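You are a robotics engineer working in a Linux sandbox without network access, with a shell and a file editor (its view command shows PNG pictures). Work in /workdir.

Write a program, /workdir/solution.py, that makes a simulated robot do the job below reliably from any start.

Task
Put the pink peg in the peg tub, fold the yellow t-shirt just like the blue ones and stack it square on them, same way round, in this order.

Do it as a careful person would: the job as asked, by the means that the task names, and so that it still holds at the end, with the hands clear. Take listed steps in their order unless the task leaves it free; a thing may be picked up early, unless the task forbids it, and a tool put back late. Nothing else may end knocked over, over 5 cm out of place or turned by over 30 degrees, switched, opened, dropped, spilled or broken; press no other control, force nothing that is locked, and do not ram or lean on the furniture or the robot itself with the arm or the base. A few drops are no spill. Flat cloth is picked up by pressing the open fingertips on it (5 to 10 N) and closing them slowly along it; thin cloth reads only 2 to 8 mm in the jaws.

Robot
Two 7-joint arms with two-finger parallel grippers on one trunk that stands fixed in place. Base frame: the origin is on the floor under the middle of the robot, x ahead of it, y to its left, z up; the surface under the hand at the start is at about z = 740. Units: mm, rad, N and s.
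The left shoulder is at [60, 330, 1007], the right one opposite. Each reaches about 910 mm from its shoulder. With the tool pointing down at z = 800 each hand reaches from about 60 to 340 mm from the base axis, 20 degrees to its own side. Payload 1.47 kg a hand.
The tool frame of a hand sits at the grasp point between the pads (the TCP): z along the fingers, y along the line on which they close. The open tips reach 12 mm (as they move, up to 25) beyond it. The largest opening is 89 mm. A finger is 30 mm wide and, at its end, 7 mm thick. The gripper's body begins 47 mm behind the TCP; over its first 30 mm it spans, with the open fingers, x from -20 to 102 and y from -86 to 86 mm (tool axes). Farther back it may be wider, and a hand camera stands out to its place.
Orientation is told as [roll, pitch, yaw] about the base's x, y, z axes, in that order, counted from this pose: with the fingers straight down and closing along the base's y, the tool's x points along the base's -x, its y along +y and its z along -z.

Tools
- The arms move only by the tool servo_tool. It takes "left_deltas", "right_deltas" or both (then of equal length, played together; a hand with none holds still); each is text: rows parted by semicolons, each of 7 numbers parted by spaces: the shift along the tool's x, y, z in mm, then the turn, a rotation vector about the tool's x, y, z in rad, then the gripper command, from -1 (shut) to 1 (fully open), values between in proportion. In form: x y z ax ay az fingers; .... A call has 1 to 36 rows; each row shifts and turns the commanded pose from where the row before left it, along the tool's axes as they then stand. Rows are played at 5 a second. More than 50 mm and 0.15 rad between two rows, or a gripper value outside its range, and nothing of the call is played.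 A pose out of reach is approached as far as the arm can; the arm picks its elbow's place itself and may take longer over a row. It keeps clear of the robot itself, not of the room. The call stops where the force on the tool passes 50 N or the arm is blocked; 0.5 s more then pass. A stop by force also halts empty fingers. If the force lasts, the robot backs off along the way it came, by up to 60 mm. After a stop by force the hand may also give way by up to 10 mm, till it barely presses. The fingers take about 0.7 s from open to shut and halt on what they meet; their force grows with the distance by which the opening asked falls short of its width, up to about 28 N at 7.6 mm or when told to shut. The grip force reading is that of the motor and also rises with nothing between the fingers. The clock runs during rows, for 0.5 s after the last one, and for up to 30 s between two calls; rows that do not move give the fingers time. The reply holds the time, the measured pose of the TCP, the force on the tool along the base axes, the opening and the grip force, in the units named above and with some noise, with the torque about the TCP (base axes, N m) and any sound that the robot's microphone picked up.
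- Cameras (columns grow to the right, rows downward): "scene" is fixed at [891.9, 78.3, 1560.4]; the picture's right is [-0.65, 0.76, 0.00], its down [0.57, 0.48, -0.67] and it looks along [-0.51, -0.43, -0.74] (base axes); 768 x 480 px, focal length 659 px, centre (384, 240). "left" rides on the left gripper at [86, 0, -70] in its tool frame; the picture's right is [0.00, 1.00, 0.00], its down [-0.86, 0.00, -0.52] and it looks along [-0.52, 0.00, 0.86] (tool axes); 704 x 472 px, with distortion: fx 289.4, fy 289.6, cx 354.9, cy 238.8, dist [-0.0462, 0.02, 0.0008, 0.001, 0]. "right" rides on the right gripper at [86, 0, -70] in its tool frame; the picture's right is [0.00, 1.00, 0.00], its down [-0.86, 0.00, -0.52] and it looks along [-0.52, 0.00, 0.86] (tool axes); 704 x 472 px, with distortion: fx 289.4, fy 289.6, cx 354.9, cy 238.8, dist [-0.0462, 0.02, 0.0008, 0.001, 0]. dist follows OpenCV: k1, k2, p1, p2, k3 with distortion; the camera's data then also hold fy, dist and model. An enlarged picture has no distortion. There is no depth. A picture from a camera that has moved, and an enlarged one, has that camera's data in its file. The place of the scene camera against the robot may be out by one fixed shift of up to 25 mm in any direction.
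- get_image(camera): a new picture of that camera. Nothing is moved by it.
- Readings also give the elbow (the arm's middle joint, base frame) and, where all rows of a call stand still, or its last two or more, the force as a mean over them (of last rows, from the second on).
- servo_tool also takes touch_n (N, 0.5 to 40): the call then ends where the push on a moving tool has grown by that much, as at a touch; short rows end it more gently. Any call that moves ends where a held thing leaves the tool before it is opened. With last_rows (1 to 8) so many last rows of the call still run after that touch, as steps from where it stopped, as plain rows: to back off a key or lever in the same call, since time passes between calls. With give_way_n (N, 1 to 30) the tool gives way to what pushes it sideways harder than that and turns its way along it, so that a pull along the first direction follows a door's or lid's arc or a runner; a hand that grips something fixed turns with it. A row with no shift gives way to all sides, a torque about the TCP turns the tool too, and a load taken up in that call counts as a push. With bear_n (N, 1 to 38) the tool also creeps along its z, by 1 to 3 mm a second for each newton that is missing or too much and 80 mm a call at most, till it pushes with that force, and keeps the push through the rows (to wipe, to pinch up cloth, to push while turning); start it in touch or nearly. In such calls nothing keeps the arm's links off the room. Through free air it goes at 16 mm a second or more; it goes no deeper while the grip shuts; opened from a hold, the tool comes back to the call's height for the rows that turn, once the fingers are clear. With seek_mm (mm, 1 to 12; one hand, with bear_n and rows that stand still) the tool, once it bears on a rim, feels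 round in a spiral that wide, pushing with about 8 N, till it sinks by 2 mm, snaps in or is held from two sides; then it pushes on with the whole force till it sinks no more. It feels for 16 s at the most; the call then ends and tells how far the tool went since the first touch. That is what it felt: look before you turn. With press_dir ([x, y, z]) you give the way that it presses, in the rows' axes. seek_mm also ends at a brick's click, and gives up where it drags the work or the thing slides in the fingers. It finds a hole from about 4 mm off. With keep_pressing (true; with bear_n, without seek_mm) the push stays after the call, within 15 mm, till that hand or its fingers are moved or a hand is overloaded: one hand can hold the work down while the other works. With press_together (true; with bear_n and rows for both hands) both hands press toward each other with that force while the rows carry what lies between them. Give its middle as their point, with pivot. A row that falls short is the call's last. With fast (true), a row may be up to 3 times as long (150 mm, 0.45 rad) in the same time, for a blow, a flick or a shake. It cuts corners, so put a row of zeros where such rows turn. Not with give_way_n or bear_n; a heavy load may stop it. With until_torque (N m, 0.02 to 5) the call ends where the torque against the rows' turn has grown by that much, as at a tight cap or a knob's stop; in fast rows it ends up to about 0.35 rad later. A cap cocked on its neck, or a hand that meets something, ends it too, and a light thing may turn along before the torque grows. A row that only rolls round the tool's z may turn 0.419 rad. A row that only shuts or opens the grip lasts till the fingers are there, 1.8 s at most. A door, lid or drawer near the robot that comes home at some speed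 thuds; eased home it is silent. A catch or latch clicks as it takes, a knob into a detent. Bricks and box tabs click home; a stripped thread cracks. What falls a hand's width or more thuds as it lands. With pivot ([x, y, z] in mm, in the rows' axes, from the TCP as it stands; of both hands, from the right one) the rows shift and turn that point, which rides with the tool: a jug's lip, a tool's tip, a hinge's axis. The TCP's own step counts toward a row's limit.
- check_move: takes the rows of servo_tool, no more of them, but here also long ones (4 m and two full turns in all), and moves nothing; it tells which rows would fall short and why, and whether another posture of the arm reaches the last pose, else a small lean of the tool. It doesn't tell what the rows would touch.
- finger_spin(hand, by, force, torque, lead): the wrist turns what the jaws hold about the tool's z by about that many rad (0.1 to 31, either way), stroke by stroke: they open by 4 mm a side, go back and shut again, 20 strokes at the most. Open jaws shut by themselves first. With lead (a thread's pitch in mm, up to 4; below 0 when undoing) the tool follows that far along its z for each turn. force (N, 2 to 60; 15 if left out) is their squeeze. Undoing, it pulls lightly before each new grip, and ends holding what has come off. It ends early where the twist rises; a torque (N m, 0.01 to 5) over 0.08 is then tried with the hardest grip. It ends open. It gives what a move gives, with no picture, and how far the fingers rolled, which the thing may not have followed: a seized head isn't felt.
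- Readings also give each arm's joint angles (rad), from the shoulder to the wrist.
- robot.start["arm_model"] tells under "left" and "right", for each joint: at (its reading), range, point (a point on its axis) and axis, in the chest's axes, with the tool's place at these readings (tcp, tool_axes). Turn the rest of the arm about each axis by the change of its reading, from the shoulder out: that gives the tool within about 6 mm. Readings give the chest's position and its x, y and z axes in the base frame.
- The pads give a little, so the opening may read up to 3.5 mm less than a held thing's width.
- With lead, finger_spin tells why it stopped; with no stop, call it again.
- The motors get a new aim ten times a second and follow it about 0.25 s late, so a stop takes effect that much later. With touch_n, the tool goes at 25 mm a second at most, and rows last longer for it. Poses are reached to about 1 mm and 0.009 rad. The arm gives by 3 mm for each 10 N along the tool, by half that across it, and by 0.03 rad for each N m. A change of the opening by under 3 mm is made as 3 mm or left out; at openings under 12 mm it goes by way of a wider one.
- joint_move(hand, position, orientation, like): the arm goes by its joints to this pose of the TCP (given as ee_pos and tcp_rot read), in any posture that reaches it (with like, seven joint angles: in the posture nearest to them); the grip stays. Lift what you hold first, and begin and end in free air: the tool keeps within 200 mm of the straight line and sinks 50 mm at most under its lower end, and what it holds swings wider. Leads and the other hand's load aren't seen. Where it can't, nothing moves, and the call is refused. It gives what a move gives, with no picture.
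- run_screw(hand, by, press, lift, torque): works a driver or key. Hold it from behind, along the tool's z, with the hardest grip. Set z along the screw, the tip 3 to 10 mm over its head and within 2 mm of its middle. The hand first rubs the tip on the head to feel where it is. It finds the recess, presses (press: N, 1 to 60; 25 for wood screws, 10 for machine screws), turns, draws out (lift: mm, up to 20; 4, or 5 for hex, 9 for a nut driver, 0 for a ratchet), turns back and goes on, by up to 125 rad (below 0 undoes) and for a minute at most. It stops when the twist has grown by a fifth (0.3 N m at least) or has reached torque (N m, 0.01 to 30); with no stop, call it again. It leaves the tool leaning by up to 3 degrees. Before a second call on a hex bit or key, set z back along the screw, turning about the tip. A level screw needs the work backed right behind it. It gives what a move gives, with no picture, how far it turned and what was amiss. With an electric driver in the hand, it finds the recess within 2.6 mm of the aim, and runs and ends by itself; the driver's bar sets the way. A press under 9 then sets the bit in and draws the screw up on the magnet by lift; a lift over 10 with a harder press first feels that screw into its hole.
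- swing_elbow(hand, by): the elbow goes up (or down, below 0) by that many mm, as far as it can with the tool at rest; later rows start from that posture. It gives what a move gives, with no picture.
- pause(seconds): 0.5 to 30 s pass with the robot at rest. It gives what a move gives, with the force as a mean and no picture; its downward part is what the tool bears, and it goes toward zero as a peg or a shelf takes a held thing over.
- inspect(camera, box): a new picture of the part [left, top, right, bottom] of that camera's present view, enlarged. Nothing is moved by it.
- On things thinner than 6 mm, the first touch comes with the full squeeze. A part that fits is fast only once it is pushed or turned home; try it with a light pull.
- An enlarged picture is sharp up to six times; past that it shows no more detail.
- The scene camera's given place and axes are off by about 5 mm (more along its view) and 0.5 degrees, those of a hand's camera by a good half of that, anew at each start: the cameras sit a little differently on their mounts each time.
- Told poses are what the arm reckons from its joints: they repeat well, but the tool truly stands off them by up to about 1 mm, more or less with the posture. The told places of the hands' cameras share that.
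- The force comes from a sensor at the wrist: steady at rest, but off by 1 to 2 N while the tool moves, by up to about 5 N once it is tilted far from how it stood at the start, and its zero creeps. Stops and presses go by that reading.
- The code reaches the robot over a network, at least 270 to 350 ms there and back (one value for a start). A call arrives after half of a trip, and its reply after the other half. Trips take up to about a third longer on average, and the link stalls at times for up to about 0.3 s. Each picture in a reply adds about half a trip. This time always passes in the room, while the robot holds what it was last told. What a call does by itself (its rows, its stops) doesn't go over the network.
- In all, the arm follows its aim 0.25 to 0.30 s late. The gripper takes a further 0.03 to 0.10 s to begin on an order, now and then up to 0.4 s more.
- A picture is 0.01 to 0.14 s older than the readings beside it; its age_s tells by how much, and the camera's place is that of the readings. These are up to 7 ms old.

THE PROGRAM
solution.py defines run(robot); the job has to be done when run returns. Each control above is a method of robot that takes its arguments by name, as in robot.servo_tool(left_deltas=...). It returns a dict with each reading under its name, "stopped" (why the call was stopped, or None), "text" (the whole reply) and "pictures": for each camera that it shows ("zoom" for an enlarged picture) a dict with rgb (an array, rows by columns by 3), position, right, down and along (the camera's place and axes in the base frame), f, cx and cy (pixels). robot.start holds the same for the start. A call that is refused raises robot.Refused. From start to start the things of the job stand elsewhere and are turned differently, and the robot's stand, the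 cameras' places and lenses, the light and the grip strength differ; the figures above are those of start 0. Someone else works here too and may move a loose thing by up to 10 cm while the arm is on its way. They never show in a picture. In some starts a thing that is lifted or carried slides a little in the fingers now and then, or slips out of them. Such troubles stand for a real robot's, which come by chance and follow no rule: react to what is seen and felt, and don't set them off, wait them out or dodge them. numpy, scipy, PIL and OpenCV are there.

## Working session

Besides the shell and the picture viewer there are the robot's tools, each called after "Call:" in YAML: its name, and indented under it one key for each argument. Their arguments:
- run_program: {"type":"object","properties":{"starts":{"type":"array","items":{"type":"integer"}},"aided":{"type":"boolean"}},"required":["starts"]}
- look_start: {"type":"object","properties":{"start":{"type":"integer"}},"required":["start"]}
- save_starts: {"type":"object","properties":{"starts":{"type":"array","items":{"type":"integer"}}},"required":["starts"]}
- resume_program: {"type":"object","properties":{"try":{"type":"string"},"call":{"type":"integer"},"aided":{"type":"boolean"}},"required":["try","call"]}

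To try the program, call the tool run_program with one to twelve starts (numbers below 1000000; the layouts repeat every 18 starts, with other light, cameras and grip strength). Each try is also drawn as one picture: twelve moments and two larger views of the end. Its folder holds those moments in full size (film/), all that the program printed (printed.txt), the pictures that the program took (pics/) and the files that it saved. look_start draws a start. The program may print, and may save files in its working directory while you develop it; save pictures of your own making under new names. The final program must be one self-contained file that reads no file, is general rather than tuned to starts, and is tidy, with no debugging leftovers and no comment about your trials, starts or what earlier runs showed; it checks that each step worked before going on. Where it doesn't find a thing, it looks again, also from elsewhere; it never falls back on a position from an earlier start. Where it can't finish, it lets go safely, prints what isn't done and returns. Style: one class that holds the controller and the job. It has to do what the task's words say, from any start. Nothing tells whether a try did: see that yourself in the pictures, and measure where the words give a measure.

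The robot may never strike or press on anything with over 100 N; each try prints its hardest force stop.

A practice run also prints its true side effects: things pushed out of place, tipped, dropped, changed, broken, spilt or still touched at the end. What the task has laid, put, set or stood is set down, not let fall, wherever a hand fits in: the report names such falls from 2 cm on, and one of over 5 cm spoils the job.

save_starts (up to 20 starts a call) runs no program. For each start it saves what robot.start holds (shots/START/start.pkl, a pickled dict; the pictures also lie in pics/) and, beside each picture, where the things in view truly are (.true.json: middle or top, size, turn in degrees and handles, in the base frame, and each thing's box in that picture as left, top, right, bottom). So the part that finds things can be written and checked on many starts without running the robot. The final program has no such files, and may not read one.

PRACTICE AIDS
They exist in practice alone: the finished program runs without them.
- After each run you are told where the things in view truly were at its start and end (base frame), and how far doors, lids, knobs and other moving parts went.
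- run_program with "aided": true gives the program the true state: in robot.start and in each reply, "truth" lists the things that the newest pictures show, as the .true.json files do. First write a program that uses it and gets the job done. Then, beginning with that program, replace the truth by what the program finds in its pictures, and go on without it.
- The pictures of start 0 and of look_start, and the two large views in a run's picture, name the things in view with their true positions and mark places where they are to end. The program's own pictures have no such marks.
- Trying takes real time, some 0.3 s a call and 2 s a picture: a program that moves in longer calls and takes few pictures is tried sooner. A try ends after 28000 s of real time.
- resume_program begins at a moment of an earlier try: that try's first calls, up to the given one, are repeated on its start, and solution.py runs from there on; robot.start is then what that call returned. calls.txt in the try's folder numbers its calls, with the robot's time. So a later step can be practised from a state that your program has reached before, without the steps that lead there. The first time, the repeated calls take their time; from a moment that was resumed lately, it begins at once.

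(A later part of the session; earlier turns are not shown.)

Call:
run_program:
  starts: [90,91,93,94,95,96,98,136,137,121,123,124]
  aided: true

```text
start 90: the program ran to its end; ended at 427 s after 167 calls; force stops 0; side effects: none; picture: runs/026_start90/film.png
truly, at the start (base frame, mm): pink peg middle [682.0, -441.0, 748.0], turned 118.0 degrees; tee peg tub top [665.0, -595.0, 744.0], turned -90.0 degrees; yellow t-shirt middle [528.0, -134.0, 774.0], its own corners (two of the hem, then the upper outer ends) [[465.0, -108.0, 742.0], [516.0, -130.0, 741.0], [518.0, -232.0, 741.0], [505.0, -36.0, 745.0]], the middle of its top edge [610.0, -175.0, 742.0], 21% lying open; folded blue t-shirt middle [484.0, -549.0, 771.0], turned -88.0 degrees; folded blue t-shirt middle [482.0, -545.0, 750.0], turned -91.0 degrees
truly, at the end (base frame, mm): pink peg middle [670.0, -599.0, 752.0], turned 92.0 degrees; tee peg tub top [665.0, -595.0, 744.0], turned -90.0 degrees; yellow t-shirt middle [501.0, -526.0, 799.0], its own corners (two of the hem, then the upper outer ends) [[593.0, -484.0, 793.0], [547.0, -610.0, 789.0], [493.0, -555.0, 800.0], [513.0, -558.0, 793.0]], the middle of its top edge [547.0, -576.0, 815.0], 23% lying open
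retrying: the cloth is not in the hand
retrying: the cloth is not in the hand

start 91: the program ran to its end; ended at 452 s after 176 calls; force stops 0; side effects: none; picture: runs/026_start91/film.png
truly, at the start (base frame, mm): pink peg middle [572.0, -147.0, 748.0], turned -72.0 degrees; tee peg tub top [665.0, -395.0, 744.0], turned -90.0 degrees; yellow t-shirt middle [597.0, 47.0, 774.0], its own corners (two of the hem, then the upper outer ends) [[531.0, 65.0, 742.0], [584.0, 50.0, 741.0], [600.0, -51.0, 741.0], [561.0, 142.0, 745.0]], the middle of its top edge [684.0, 18.0, 742.0], 21% lying open; folded blue t-shirt middle [483.0, -333.0, 771.0], turned -89.0 degrees; folded blue t-shirt middle [481.0, -330.0, 750.0], turned -91.0 degrees
truly, at the end (base frame, mm): pink peg middle [666.0, -391.0, 752.0], turned 90.0 degrees; tee peg tub top [665.0, -395.0, 744.0], turned -90.0 degrees; yellow t-shirt middle [474.0, -323.0, 799.0], its own corners (two of the hem, then the upper outer ends) [[574.0, -298.0, 791.0], [550.0, -382.0, 790.0], [497.0, -363.0, 794.0], [460.0, -344.0, 787.0]], the middle of its top edge [572.0, -366.0, 794.0], 24% lying open
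retrying: the cloth is not in the hand
retrying: the cloth is not in the hand

start 93: the program ran to its end; ended at 409 s after 162 calls; force stops 0; side effects: none; picture: runs/026_start93/film.png
truly, at the start (base frame, mm): pink peg middle [618.0, -19.0, 748.0], turned 106.0 degrees; tee peg tub top [665.0, -295.0, 744.0], turned -90.0 degrees; yellow t-shirt middle [563.0, 171.0, 774.0], its own corners (two of the hem, then the upper outer ends) [[501.0, 200.0, 742.0], [551.0, 176.0, 741.0], [549.0, 74.0, 741.0], [544.0, 270.0, 745.0]], the middle of its top edge [644.0, 127.0, 742.0], 21% lying open; folded blue t-shirt middle [482.0, -207.0, 771.0], turned -89.0 degrees; folded blue t-shirt middle [480.0, -204.0, 750.0], turned -92.0 degrees; peg tub middle [665.0, -295.0, 757.0], turned -90.0 degrees
truly, at the end (base frame, mm): pink peg middle [662.0, -296.0, 752.0], turned 89.0 degrees; tee peg tub top [665.0, -295.0, 744.0], turned -90.0 degrees; yellow t-shirt middle [465.0, -197.0, 799.0], its own corners (two of the hem, then the upper outer ends) [[542.0, -134.0, 797.0], [542.0, -243.0, 802.0], [483.0, -213.0, 791.0], [447.0, -161.0, 798.0]], the middle of its top edge [558.0, -195.0, 800.0], 24% lying open
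retrying: the cloth is not in the hand

start 94: the program ran to its end; ended at 448 s after 173 calls; force stops 1, the hardest at 50 N; side effects: none; picture: runs/026_start94/film.png
truly, at the start (base frame, mm): pink peg middle [590.0, -219.0, 748.0], turned 98.0 degrees; tee peg tub top [665.0, -495.0, 744.0], turned -90.0 degrees; yellow t-shirt middle [573.0, -66.0, 774.0], its own corners (two of the hem, then the upper outer ends) [[509.0, -40.0, 742.0], [561.0, -61.0, 741.0], [564.0, -163.0, 741.0], [549.0, 33.0, 745.0]], the middle of its top edge [656.0, -105.0, 742.0], 20% lying open; folded blue t-shirt middle [483.0, -433.0, 771.0], turned -89.0 degrees; folded blue t-shirt middle [481.0, -430.0, 750.0], turned -91.0 degrees
truly, at the end (base frame, mm): pink peg middle [666.0, -494.0, 752.0], turned -91.0 degrees; tee peg tub top [665.0, -495.0, 744.0], turned -90.0 degrees; yellow t-shirt middle [465.0, -428.0, 798.0], its own corners (two of the hem, then the upper outer ends) [[557.0, -406.0, 794.0], [567.0, -471.0, 793.0], [477.0, -467.0, 791.0], [452.0, -393.0, 792.0]], the middle of its top edge [563.0, -430.0, 797.0], 25% lying open
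retrying: the cloth is not in the hand

start 95: the program ran to its end; ended at 435 s after 177 calls; force stops 0; side effects: none; picture: runs/026_start95/film.png
truly, at the start (base frame, mm): pink peg middle [632.0, 1.0, 748.0], turned -107.0 degrees; tee peg tub top [715.0, -245.0, 744.0], turned -90.0 degrees; yellow t-shirt middle [520.0, 200.0, 774.0], its own corners (two of the hem, then the upper outer ends) [[452.0, 210.0, 742.0], [507.0, 201.0, 741.0], [534.0, 103.0, 741.0], [474.0, 290.0, 745.0]], the middle of its top edge [610.0, 181.0, 742.0], 21% lying open; folded blue t-shirt middle [533.0, -183.0, 771.0], turned -89.0 degrees; folded blue t-shirt middle [531.0, -180.0, 750.0], turned -91.0 degrees; peg tub middle [715.0, -245.0, 757.0], turned -90.0 degrees
truly, at the end (base frame, mm): pink peg middle [713.0, -246.0, 752.0], turned -89.0 degrees; tee peg tub top [715.0, -245.0, 744.0], turned -90.0 degrees; yellow t-shirt middle [521.0, -184.0, 800.0], its own corners (two of the hem, then the upper outer ends) [[604.0, -150.0, 792.0], [621.0, -214.0, 794.0], [521.0, -180.0, 805.0], [501.0, -180.0, 795.0]], the middle of its top edge [567.0, -186.0, 825.0], 23% lying open
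retrying: the cloth is not in the hand
retrying: the cloth is not in the hand
retrying: a move fell short (stopped in row 13 (left hand): the arm was blocked (arm near the other arm); the commanded pose is now the measured one)

start 96: the program ran to its end; ended at 427 s after 171 calls; force stops 0; side effects: none; picture: runs/026_start96/film.png
truly, at the start (base frame, mm): pink peg middle [740.0, 101.0, 748.0], turned 116.0 degrees; tee peg tub top [715.0, -145.0, 744.0], turned -90.0 degrees; yellow t-shirt middle [580.0, 397.0, 774.0], its own corners (two of the hem, then the upper outer ends) [[514.0, 415.0, 742.0], [567.0, 400.0, 741.0], [583.0, 299.0, 741.0], [544.0, 492.0, 745.0]], the middle of its top edge [667.0, 368.0, 742.0], 21% lying open; folded blue t-shirt middle [533.0, -83.0, 771.0], turned -89.0 degrees; folded blue t-shirt middle [531.0, -80.0, 750.0], turned -91.0 degrees; peg tub middle [715.0, -145.0, 757.0], turned -90.0 degrees
truly, at the end (base frame, mm): pink peg middle [716.0, -150.0, 752.0], turned 120.0 degrees; tee peg tub top [712.0, -144.0, 744.0], turned -90.0 degrees; yellow t-shirt middle [507.0, -90.0, 797.0], its own corners (two of the hem, then the upper outer ends) [[580.0, -28.0, 805.0], [628.0, -129.0, 804.0], [482.0, -108.0, 787.0], [464.0, -80.0, 810.0]], the middle of its top edge [555.0, -65.0, 806.0], 27% lying open
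retrying: the cloth is not in the hand

start 98: the program ran to its end; ended at 358 s after 151 calls; force stops 0; side effects: none; picture: runs/026_start98/film.png
truly, at the start (base frame, mm): pink peg middle [695.0, -85.0, 748.0], turned -76.0 degrees; tee peg tub top [765.0, -345.0, 744.0], turned -90.0 degrees; yellow t-shirt middle [658.0, 74.0, 774.0], its own corners (two of the hem, then the upper outer ends) [[591.0, 88.0, 742.0], [645.0, 76.0, 741.0], [666.0, -24.0, 741.0], [617.0, 166.0, 745.0]], the middle of its top edge [746.0, 49.0, 742.0], 21% lying open; folded blue t-shirt middle [583.0, -283.0, 771.0], turned -89.0 degrees; folded blue t-shirt middle [581.0, -280.0, 750.0], turned -91.0 degrees
truly, at the end (base frame, mm): pink peg middle [767.0, -346.0, 752.0], turned 89.0 degrees; tee peg tub top [765.0, -345.0, 744.0], turned -90.0 degrees; yellow t-shirt middle [684.0, 57.0, 749.0], its own corners (two of the hem, then the upper outer ends) [[868.0, 29.0, 754.0], [878.0, 15.0, 753.0], [555.0, 50.0, 757.0], [575.0, 98.0, 762.0]], the middle of its top edge [495.0, 98.0, 742.0], 47% lying open; folded blue t-shirt middle [583.0, -283.0, 771.0], turned -89.0 degrees; folded blue t-shirt middle [581.0, -280.0, 750.0], turned -91.0 degrees; peg tub middle [765.0, -345.0, 757.0], turned -90.0 degrees
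retrying: the cloth is not in the hand
retrying: a pose is out of the left arm's reach
retrying: a pose is out of the left arm's reach
retrying: a pose is out of the left arm's reach
retrying: a pose is out of the left arm's reach
retrying: the hem would not be pinched

start 136: the program ran to its end; ended at 405 s after 166 calls; force stops 0; side effects: none; picture: runs/026_start136/film.png
truly, at the start (base frame, mm): pink peg middle [759.0, -321.0, 748.0], turned -96.0 degrees; tee peg tub top [665.0, -495.0, 744.0], turned -90.0 degrees; yellow t-shirt middle [502.0, 63.0, 774.0], its own corners (two of the hem, then the upper outer ends) [[434.0, 52.0, 742.0], [489.0, 60.0, 741.0], [545.0, -25.0, 741.0], [430.0, 134.0, 745.0]], the middle of its top edge [593.0, 73.0, 742.0], 21% lying open; folded blue t-shirt middle [561.0, -300.0, 771.0], turned -78.0 degrees; folded blue t-shirt middle [560.0, -291.0, 750.0], turned -81.0 degrees; peg tub middle [665.0, -495.0, 757.0], turned -90.0 degrees
truly, at the end (base frame, mm): pink peg middle [666.0, -490.0, 752.0], turned -91.0 degrees; tee peg tub top [665.0, -495.0, 744.0], turned -90.0 degrees; yellow t-shirt middle [474.0, 84.0, 752.0], its own corners (two of the hem, then the upper outer ends) [[433.0, 60.0, 763.0], [454.0, 336.0, 749.0], [529.0, 91.0, 741.0], [487.0, -131.0, 755.0]], the middle of its top edge [415.0, -39.0, 743.0], 39% lying open; folded blue t-shirt middle [561.0, -300.0, 771.0], turned -78.0 degrees; peg tub middle [665.0, -495.0, 757.0], turned -90.0 degrees; folded blue t-shirt middle [560.0, -291.0, 750.0], turned -81.0 degrees
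retrying: a move fell short (stopped in row 7 (right hand): the held thing left the tool; the commanded pose is now the measured one)
retrying: the cloth is not in the hand
retrying: the shirt would not lie flat

start 137: the program ran to its end; ended at 461 s after 177 calls; force stops 0; side effects: none; picture: runs/026_start137/film.png
truly, at the start (base frame, mm): pink peg middle [748.0, 137.0, 748.0], turned 157.0 degrees; tee peg tub top [665.0, -195.0, 744.0], turned -90.0 degrees; yellow t-shirt middle [462.0, 324.0, 774.0], its own corners (two of the hem, then the upper outer ends) [[394.0, 317.0, 742.0], [449.0, 322.0, 741.0], [499.0, 233.0, 741.0], [395.0, 399.0, 745.0]], the middle of its top edge [554.0, 327.0, 742.0], 21% lying open; folded blue t-shirt middle [483.0, -133.0, 771.0], turned -89.0 degrees; folded blue t-shirt middle [481.0, -130.0, 750.0], turned -91.0 degrees; peg tub middle [665.0, -195.0, 757.0], turned -90.0 degrees
truly, at the end (base frame, mm): pink peg middle [666.0, -201.0, 752.0], turned 113.0 degrees; tee peg tub top [664.0, -193.0, 744.0], turned -90.0 degrees; yellow t-shirt middle [461.0, -127.0, 796.0], its own corners (two of the hem, then the upper outer ends) [[564.0, -54.0, 789.0], [523.0, -220.0, 786.0], [506.0, -173.0, 790.0], [436.0, -99.0, 798.0]], the middle of its top edge [565.0, -132.0, 791.0], 28% lying open
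retrying: the cloth is not in the hand

start 121: the program ran to its end; ended at 390 s after 158 calls; force stops 0; side effects: none; picture: runs/026_start121/film.png
truly, at the start (base frame, mm): pink peg middle [535.0, -108.0, 748.0], turned 88.0 degrees; tee peg tub top [701.0, -292.0, 744.0], turned 9.0 degrees; yellow t-shirt middle [477.0, 130.0, 774.0], its own corners (two of the hem, then the upper outer ends) [[413.0, 102.0, 742.0], [465.0, 123.0, 741.0], [540.0, 55.0, 741.0], [389.0, 181.0, 745.0]], the middle of its top edge [563.0, 161.0, 742.0], 21% lying open; folded blue t-shirt middle [486.0, -350.0, 771.0], turned -88.0 degrees; folded blue t-shirt middle [485.0, -346.0, 750.0], turned -90.0 degrees
truly, at the end (base frame, mm): pink peg middle [698.0, -296.0, 752.0], turned 8.0 degrees; tee peg tub top [701.0, -292.0, 744.0], turned 9.0 degrees; yellow t-shirt middle [456.0, -358.0, 800.0], its own corners (two of the hem, then the upper outer ends) [[548.0, -337.0, 792.0], [549.0, -387.0, 792.0], [448.0, -395.0, 810.0], [451.0, -317.0, 808.0]], the middle of its top edge [545.0, -370.0, 798.0], 24% lying open
retrying: the cloth is not in the hand

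start 123: the program ran to its end; ended at 540 s after 209 calls; force stops 1, the hardest at 50 N; side effects: none; picture: runs/026_start123/film.png
truly, at the start (base frame, mm): pink peg middle [755.0, 141.0, 748.0], turned 73.0 degrees; tee peg tub top [715.0, -45.0, 744.0], turned -90.0 degrees; yellow t-shirt middle [642.0, 419.0, 774.0], its own corners (two of the hem, then the upper outer ends) [[574.0, 409.0, 742.0], [629.0, 416.0, 741.0], [683.0, 330.0, 741.0], [572.0, 492.0, 745.0]], the middle of its top edge [734.0, 426.0, 742.0], 21% lying open
truly, at the end (base frame, mm): pink peg middle [703.0, -45.0, 752.0], turned 79.0 degrees; tee peg tub top [704.0, -43.0, 744.0], turned -90.0 degrees; yellow t-shirt middle [487.0, 33.0, 798.0], its own corners (two of the hem, then the upper outer ends) [[583.0, 88.0, 807.0], [588.0, 6.0, 800.0], [479.0, -4.0, 795.0], [501.0, 51.0, 790.0]], the middle of its top edge [567.0, 52.0, 800.0], 26% lying open
retrying: the peg is not in the hand
retrying: the cloth is not in the hand

start 124: the program ran to its end; ended at 450 s after 175 calls; force stops 0; side effects: none; picture: runs/026_start124/film.png
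truly, at the start (base frame, mm): pink peg middle [672.0, 144.0, 748.0], turned -125.0 degrees; tee peg tub top [665.0, -95.0, 744.0], turned -90.0 degrees; yellow t-shirt middle [566.0, 385.0, 774.0], its own corners (two of the hem, then the upper outer ends) [[497.0, 389.0, 742.0], [553.0, 385.0, 741.0], [588.0, 289.0, 741.0], [512.0, 470.0, 745.0]], the middle of its top edge [657.0, 373.0, 742.0], 21% lying open; folded blue t-shirt middle [482.0, -34.0, 771.0], turned -87.0 degrees; folded blue t-shirt middle [481.0, -30.0, 750.0], turned -90.0 degrees; peg tub middle [665.0, -95.0, 757.0], turned -90.0 degrees
truly, at the end (base frame, mm): pink peg middle [667.0, -106.0, 752.0], turned 95.0 degrees; tee peg tub top [665.0, -95.0, 744.0], turned -90.0 degrees; yellow t-shirt middle [456.0, -31.0, 797.0], its own corners (two of the hem, then the upper outer ends) [[557.0, 12.0, 814.0], [563.0, -67.0, 797.0], [428.0, -32.0, 786.0], [439.0, -7.0, 811.0]], the middle of its top edge [546.0, -20.0, 815.0], 26% lying open
retrying: the cloth is not in the hand
```

```bash
cd /workdir; for s in 90 91 93 94 95 96 98 136 137 121 123 124; do echo "== $s"; grep -E "VARIANT|STRIP|HEM|PACKAGE|HELD|LIES|HANG|RESULT|TROUBLE|CRASH|FLAT" runs/026_start$s/log.txt | cut -c1-190; done; cat dev/snaps.py; cat dev/fin.py
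```

```text
== 90
VARIANT waist 0 gap 32 lean 0.38 nip 33 stroke 35
FLAT 85 (array([789.2259508 ,  -5.83560355]), np.float64(-3.206050621199813))
  TROUBLE the cloth is not in the hand
  TROUBLE the cloth is not in the hand
  STRIP [-89 -89 -87 -93 -97 -99 -97 -91 -84 -76] [79 87 93 95 99 99 95 89 83 77]
  HEM 352.4481697184931 61.69229607937578 [438.  18.]
  PACKAGE [610.   0.] -3.28 235.5934408492061 198.2899972006968
  HELD 8.910625816954035 [[-54.0, 197.0], [72.0, 202.0]] [8.1, 3.6] [752, 745]
  LIES left 0.0
  LIES right 0.0
  HANG [-79.  86.] 191.46332261801803 167.37455660015326
RESULT u -99 126 (92)  v 28 240 (227) fill 0.69 print True {'name': 'yellow t-shirt', 'centre': [501.0, -526.0, 799.0], 'corners': [[570.0, -633.0, 809.0], [593.0, -441.0, 761.0], [449.0, -4
== 91
VARIANT waist 1 gap 20 lean 0.25 nip 33 stroke 35
FLAT 88 (array([776.1915689,  30.5350916]), np.float64(-3.1752659177223057))
  TROUBLE the cloth is not in the hand
  TROUBLE the cloth is not in the hand
  STRIP [-87 -86 -86 -89 -88 -87 -87 -90 -89 -83] [78 82 87 92 92 93 90 87 83 78]
  STRIP [-85 -85 -84 -87 -87 -86 -85 -89 -88 -81] [77 82 87 89 86 89 89 88 85 79]
  HEM 350.7017049164639 61.217611763490964 [426.  44.]
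  PACKAGE [570.  21.] -3.34 222.64477902442934 189.08830844168114
  HELD 12.476971704485344 [[-51.0, 179.0], [75.0, 192.0]] [9.2, 5.7] [754, 746]
  LIES left 0.0
  LIES right 0.0
  HANG [-110.   65.] 181.55870210786827 159.23629733686454
RESULT u -97 105 (89)  v 6 222 (218) fill 0.80 print False {'name': 'yellow t-shirt', 'centre': [474.0, -323.0, 799.0], 'corners': [[568.0, -415.0, 797.0], [585.0, -249.0, 795.0], [406.0, -2
== 93
VARIANT waist 0 gap 20 lean 0.38 nip 26 stroke 0
FLAT 91 (array([787.01825687, 142.58823316]), np.float64(-3.1552827305325435))
  TROUBLE the cloth is not in the hand
  STRIP [-72 -79 -82 -88 -91 -92 -90 -87 -80 -73] [71 77 82 89 92 94 91 86 78 71]
  HEM 360.8065809562099 56 [427. 149.]
  PACKAGE [585. 124.] -3.25 222.36955218208806 181.34574758728616
  HELD -5.558390252619311 [[-69.0, 192.0], [57.0, 194.0]] [7.1, 8.4] [747, 748]
  LIES left 0.0
  LIES right 0.0
  HANG [-93.  53.] 186.80583298766894 167.3324826778749
RESULT u -88 104 (91)  v 5 218 (223) fill 0.87 print True {'name': 'yellow t-shirt', 'centre': [465.0, -197.0, 799.0], 'corners': [[378.0, -292.0, 801.0], [580.0, -275.0, 791.0], [560.0, -11
== 94
VARIANT waist 1 gap 32 lean 0.25 nip 26 stroke 35
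FLAT 85 (array([771.        ,  -4.37969925]), np.float64(-3.1666250176768047))
  TROUBLE the cloth is not in the hand
  STRIP [-80 -83 -88 -95 -94 -96 -93 -90 -87 -82] [76 83 88 93 96 95 97 92 87 78]
  STRIP [-82 -83 -86 -90 -87 -88 -92 -91 -88 -84] [76 81 84 88 89 94 93 91 84 75]
  HEM 340.9103442830923 58.03953332146712 [430.  -7.]
  PACKAGE [586.   1.] -3.14 216.06466927609782 195.99996734494295
  HELD 2.169237519684316 [[-61.0, 186.0], [65.0, 192.0]] [7.2, 7.9] [754, 750]
  LIES left 0.0
  LIES right 0.0
  HANG [-58.  50.] 185.76322252104742 167.71070813446335
RESULT u -89 100 (90)  v -1 216 (220) fill 0.89 print True {'name': 'yellow t-shirt', 'centre': [465.0, -428.0, 798.0], 'corners': [[376.0, -515.0, 791.0], [567.0, -511.0, 794.0], [577.0, -3
== 95
VARIANT waist 0 gap 32 lean 0.25 nip 33 stroke 0
FLAT 90 (array([831.6020498 ,  65.11163761]), np.float64(2.9036059716045095))
  TROUBLE the cloth is not in the hand
  TROUBLE the cloth is not in the hand
  STRIP [-81 -84 -88 -95 -97 -95 -91 -84 -79 -73] [76 83 87 93 96 97 93 85 78 68]
  HEM 337.41759649797734 57.569921889220794 [502. 138.]
  PACKAGE [648.  94.] 2.85 229.14046103815915 193.7563903735475
  TROUBLE a move fell short (stopped in row 13 (left hand): the arm was blocked (arm near the other arm); the commanded pose is now the measured one)
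  PACKAGE [648.  95.] 2.86 229.26606195365719 193.7602399633223
  HELD 5.505452118935668 [[-57.0, 192.0], [69.0, 190.0]] [8.2, 8.2] [752, 748]
  LIES left 0.0
  LIES right 0.0
  HANG [-75.  76.] 187.46921013181853 164.520276445029
RESULT u -91 95 (92)  v 9 215 (223) fill 0.89 print True {'name': 'yellow t-shirt', 'centre': [521.0, -184.0, 800.0], 'corners': [[439.0, -268.0, 797.0], [618.0, -273.0, 789.0], [614.0, -95.
== 96
VARIANT waist 1 gap 20 lean 0.38 nip 33 stroke 0
FLAT 74 (array([827.42136443, 136.21091698]), np.float64(2.889598092533453))
  TROUBLE the cloth is not in the hand
  STRIP [-80 -85 -88 -92 -96 -93 -88 -86 -84 -81] [75 82 86 93 95 96 92 87 82 74]
  STRIP [-78 -83 -86 -89 -87 -89 -88 -86 -84 -81] [76 81 85 89 87 90 89 87 82 75]
  HEM 358.8052521542239 56.10417687816779 [476. 208.]
  PACKAGE [624. 182.] 2.97 214.96131247767445 201.96576763989736
  HELD 1.406505424465081 [[-62.0, 181.0], [64.0, 171.0]] [7.9, 6.8] [748, 746]
  LIES left 0.0
  LIES right 0.0
  HANG [-60.  38.] 168.22889027051832 153.54488777923967
RESULT u -117 98 (92)  v -8 220 (226) fill 0.80 print False {'name': 'yellow t-shirt', 'centre': [507.0, -90.0, 797.0], 'corners': [[459.0, -200.0, 795.0], [640.0, -144.0, 789.0], [587.0, 15
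== 98
VARIANT waist 1 gap 32 lean 0.38 nip 26 stroke 0
FLAT 84 (array([883.53650011,  30.69900994]), np.float64(3.019240646432457))
  TROUBLE the cloth is not in the hand
  STRIP [-88 -89 -99 -93 -92 -87 -87 -84 -81 -78] [80 87 94 97 99 96 91 81 71 58]
  STRIP [-83 -87 -97 -91 -90 -86 -84 -80 -78 -76] [84 88 90 92 90 92 90 84 72 60]
  TROUBLE a pose is out of the left arm's reach
  TROUBLE a pose is out of the left arm's reach
  TROUBLE a pose is out of the left arm's reach
  TROUBLE a pose is out of the left arm's reach
  TROUBLE the hem would not be pinched
== 136
VARIANT waist 0 gap 20 lean 0.25 nip 26 stroke 35
  TROUBLE a move fell short (stopped in row 7 (right hand): the held thing left the tool; the commanded pose is now the measured one)
  TROUBLE the cloth is not in the hand
  TROUBLE the shirt would not lie flat
== 137
VARIANT waist 1 gap 20 lean 0.38 nip 26 stroke 35
FLAT 86 (array([787.56781357, 169.70140139]), np.float64(2.994423534790664))
  STRIP [ -78  -88  -89  -92  -94  -95  -98  -98 -100  -95] [ 76  82  89  95  99 103 101  97  93  83]
  STRIP [-69 -88 -86 -86 -82 -84 -92 -96 -98 -96] [76 82 88 88 88 92 94 96 90 82]
  TROUBLE the cloth is not in the hand
  HEM 364.1422260782134 62.71196878988795 [428. 220.]
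  PACKAGE [598. 196.] 3.01 231.9173495065574 203.68270924200783
  HELD 1.1667451286491684 [[-62.0, 200.0], [64.0, 204.0]] [7.6, 7.6] [746, 745]
  LIES left 0.0
  LIES right 0.0
  HANG [-122.   60.] 193.3187758017069 168.3601010484282
RESULT u -102 108 (90)  v -8 212 (222) fill 0.87 print True {'name': 'yellow t-shirt', 'centre': [461.0, -127.0, 796.0], 'corners': [[561.0, -203.0, 802.0], [576.0, -48.0, 793.0], [374.0, -2
== 121
VARIANT waist 0 gap 32 lean 0.25 nip 26 stroke 0
FLAT 87 (array([775.68437017,  24.47268901]), np.float64(3.112094228994537))
  TROUBLE the cloth is not in the hand
  STRIP [-74 -79 -84 -90 -93 -92 -89 -83 -78 -71] [77 80 83 89 90 89 90 85 80 74]
  HEM 344.731338803673 56 [432.  38.]
  PACKAGE [594.  33.] 3.06 213.3317313627069 182.8562602654619
  HELD 5.928289994561744 [[-57.0, 179.0], [69.0, 191.0]] [6.3, 7.1] [751, 749]
  LIES left 0.0
  LIES right 0.0
  HANG [-58.  73.] 181.75174532111907 165.2390549937695
RESULT u -95 87 (90)  v -10 207 (220) fill 0.88 print True {'name': 'yellow t-shirt', 'centre': [456.0, -358.0, 800.0], 'corners': [[375.0, -442.0, 799.0], [574.0, -428.0, 786.0], [570.0, -2
== 123
VARIANT waist 0 gap 20 lean 0.38 nip 33 stroke 0
  TROUBLE the peg is not in the hand
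FLAT 131 (array([817.28007429, 245.78513039]), np.float64(2.802980333026603))
  TROUBLE the cloth is not in the hand
  STRIP [-72 -70 -81 -85 -90 -91 -91 -87 -82 -74] [65 73 80 86 91 93 93 86 78 71]
  HEM 354.1275670733784 56 [486. 368.]
  PACKAGE [619. 309.] 2.7 218.32362754163168 203.39932297654224
  HELD 3.180597031743652 [[-60.0, 175.0], [66.0, 165.0]] [10.5, 5.9] [749, 751]
  LIES left 0.0
  LIES right 0.0
  HANG [-80.  65.] 163.53499319049075 145.82721231762412
RESULT u -93 118 (90)  v -14 202 (223) fill 0.83 print True {'name': 'yellow t-shirt', 'centre': [487.0, 33.0, 798.0], 'corners': [[417.0, -71.0, 806.0], [620.0, -34.0, 790.0], [596.0, 109.0
== 124
VARIANT waist 1 gap 32 lean 0.25 nip 33 stroke 35
FLAT 91 (array([763.16458418, 186.45794199]), np.float64(2.829929902809845))
  TROUBLE the cloth is not in the hand
  STRIP [-80 -84 -90 -94 -96 -94 -89 -85 -84 -84] [78 82 89 91 94 94 94 90 84 74]
  STRIP [-77 -82 -88 -91 -87 -85 -86 -86 -85 -84] [80 82 85 88 88 88 90 89 82 74]
  HEM 342.74362523406376 57.33871176210951 [434. 280.]
  PACKAGE [570. 239.] 2.86 213.70668654854114 191.28281482295125
  HELD -4.025057814614314 [[-67.0, 181.0], [59.0, 180.0]] [10.8, 10.0] [748, 749]
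  LIES left 0.0
  LIES right 0.0
  HANG [-51.  54.] 175.5772341033057 160.08509688372263
RESULT u -95 92 (91)  v -3 205 (223) fill 0.94 print True {'name': 'yellow t-shirt', 'centre': [456.0, -31.0, 797.0], 'corners': [[375.0, -131.0, 796.0], [579.0, -106.0, 791.0], [551.0, 63.0
import sys,glob,cv2,numpy as np
sys.path.insert(0,'/workdir/dev'); from mont import mont
# usage: snaps.py RUN WIDTH names(comma) starts...
run,w,names=sys.argv[1],int(sys.argv[2]),sys.argv[3].split(','); fs=[]
for st in sys.argv[4:]:
    for n in names:
        g=sorted(glob.glob(f'/workdir/runs/{run}_start{st}/s*_{n}.png'))
        im=cv2.resize(cv2.imread(g[-1]),(w,w),interpolation=cv2.INTER_AREA) if g else np.zeros((w,w,3),np.uint8)
        cv2.putText(im,f'{st}:{n}',(4,14),0,.5,(255,255,255),1,cv2.LINE_AA); fs.append(im)
mont(fs,len(names)*max(1,1600//w//len(names)),w)
import cv2,glob,sys,numpy as np
sys.path.insert(0,'/workdir/dev'); from mont import mont
# fin.py RUN COLS WIDTH idx(comma) starts
run,cols,w,idx=sys.argv[1],int(sys.argv[2]),int(sys.argv[3]),list(map(int,sys.argv[4].split(',')))
fs=[]; H=int(__import__('os').environ.get('H',160))
for st in sys.argv[5:]:
    g=sorted(glob.glob(f'/workdir/runs/{run}_start{st}/v*_yellow.png'))
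    for i in idx:
        im=cv2.imread(g[i]); hsv=cv2.cvtColor(im,cv2.COLOR_BGR2HSV); m=(hsv[...,0]>15)&(hsv[...,0]<37)&(hsv[...,1]>115)
        ys,xs=np.nonzero(m); cy,cx=int(np.median(ys)),int(np.median(xs))
        p=cv2.copyMakeBorder(im,200,200,200,200,cv2.BORDER_CONSTANT)
        c=cv2.resize(p[cy+200-H//2:cy+200+H//2,cx+125:cx+275],None,fx=2,fy=2,interpolation=cv2.INTER_CUBIC)
        cv2.putText(c,st,(4,16),0,.6,(255,255,255),1,cv2.LINE_AA); fs.append(c)
mont(fs,cols,w)
```

```bash
cd /workdir; H=250 python3 dev/fin.py 026 4 380 -2,-1 90 91 93 94 95 96 137 121 123 124; python3 -c "
from PIL import Image; print(Image.open('/tmp/m.png').size)"
```

```text
(1520, 3165)
```

View /tmp/m.png

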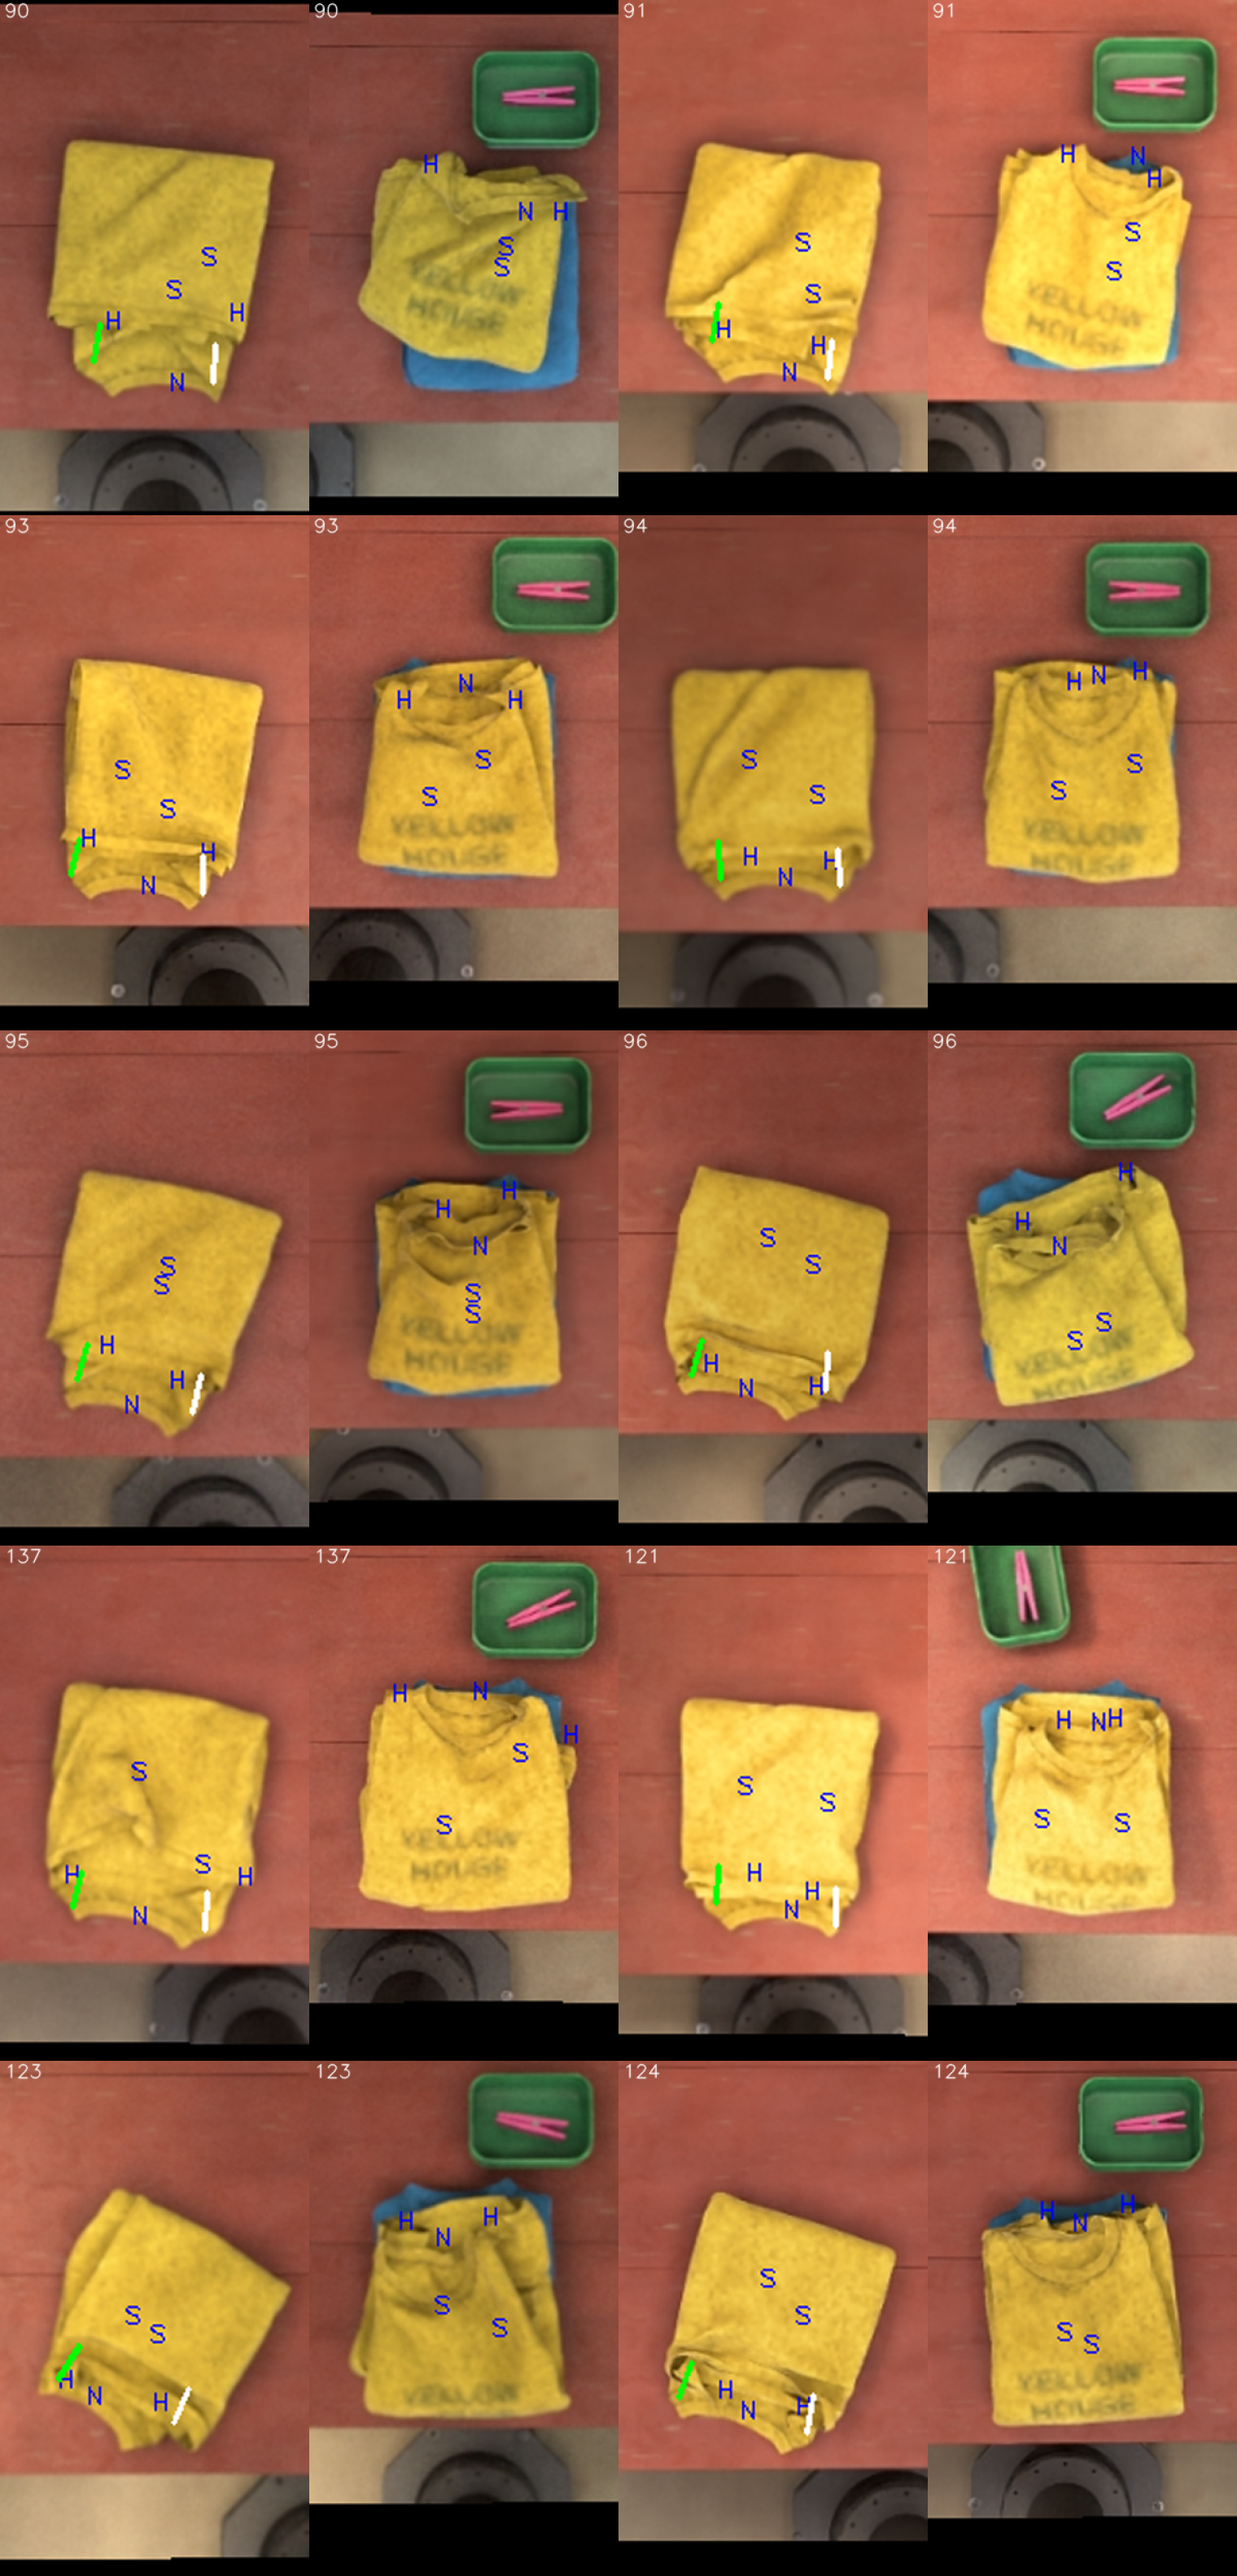

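```bash
cd /workdir; python3 dev/snaps.py 026 390 raised,lift,down,end 94 124 93 121 137; cp /tmp/m.png /tmp/m1.png; python3 dev/snaps.py 026 390 raised,lift,down,end 90 91 95 96 123; cp /tmp/m.png /tmp/m2.png
```

```text
(no output)
```

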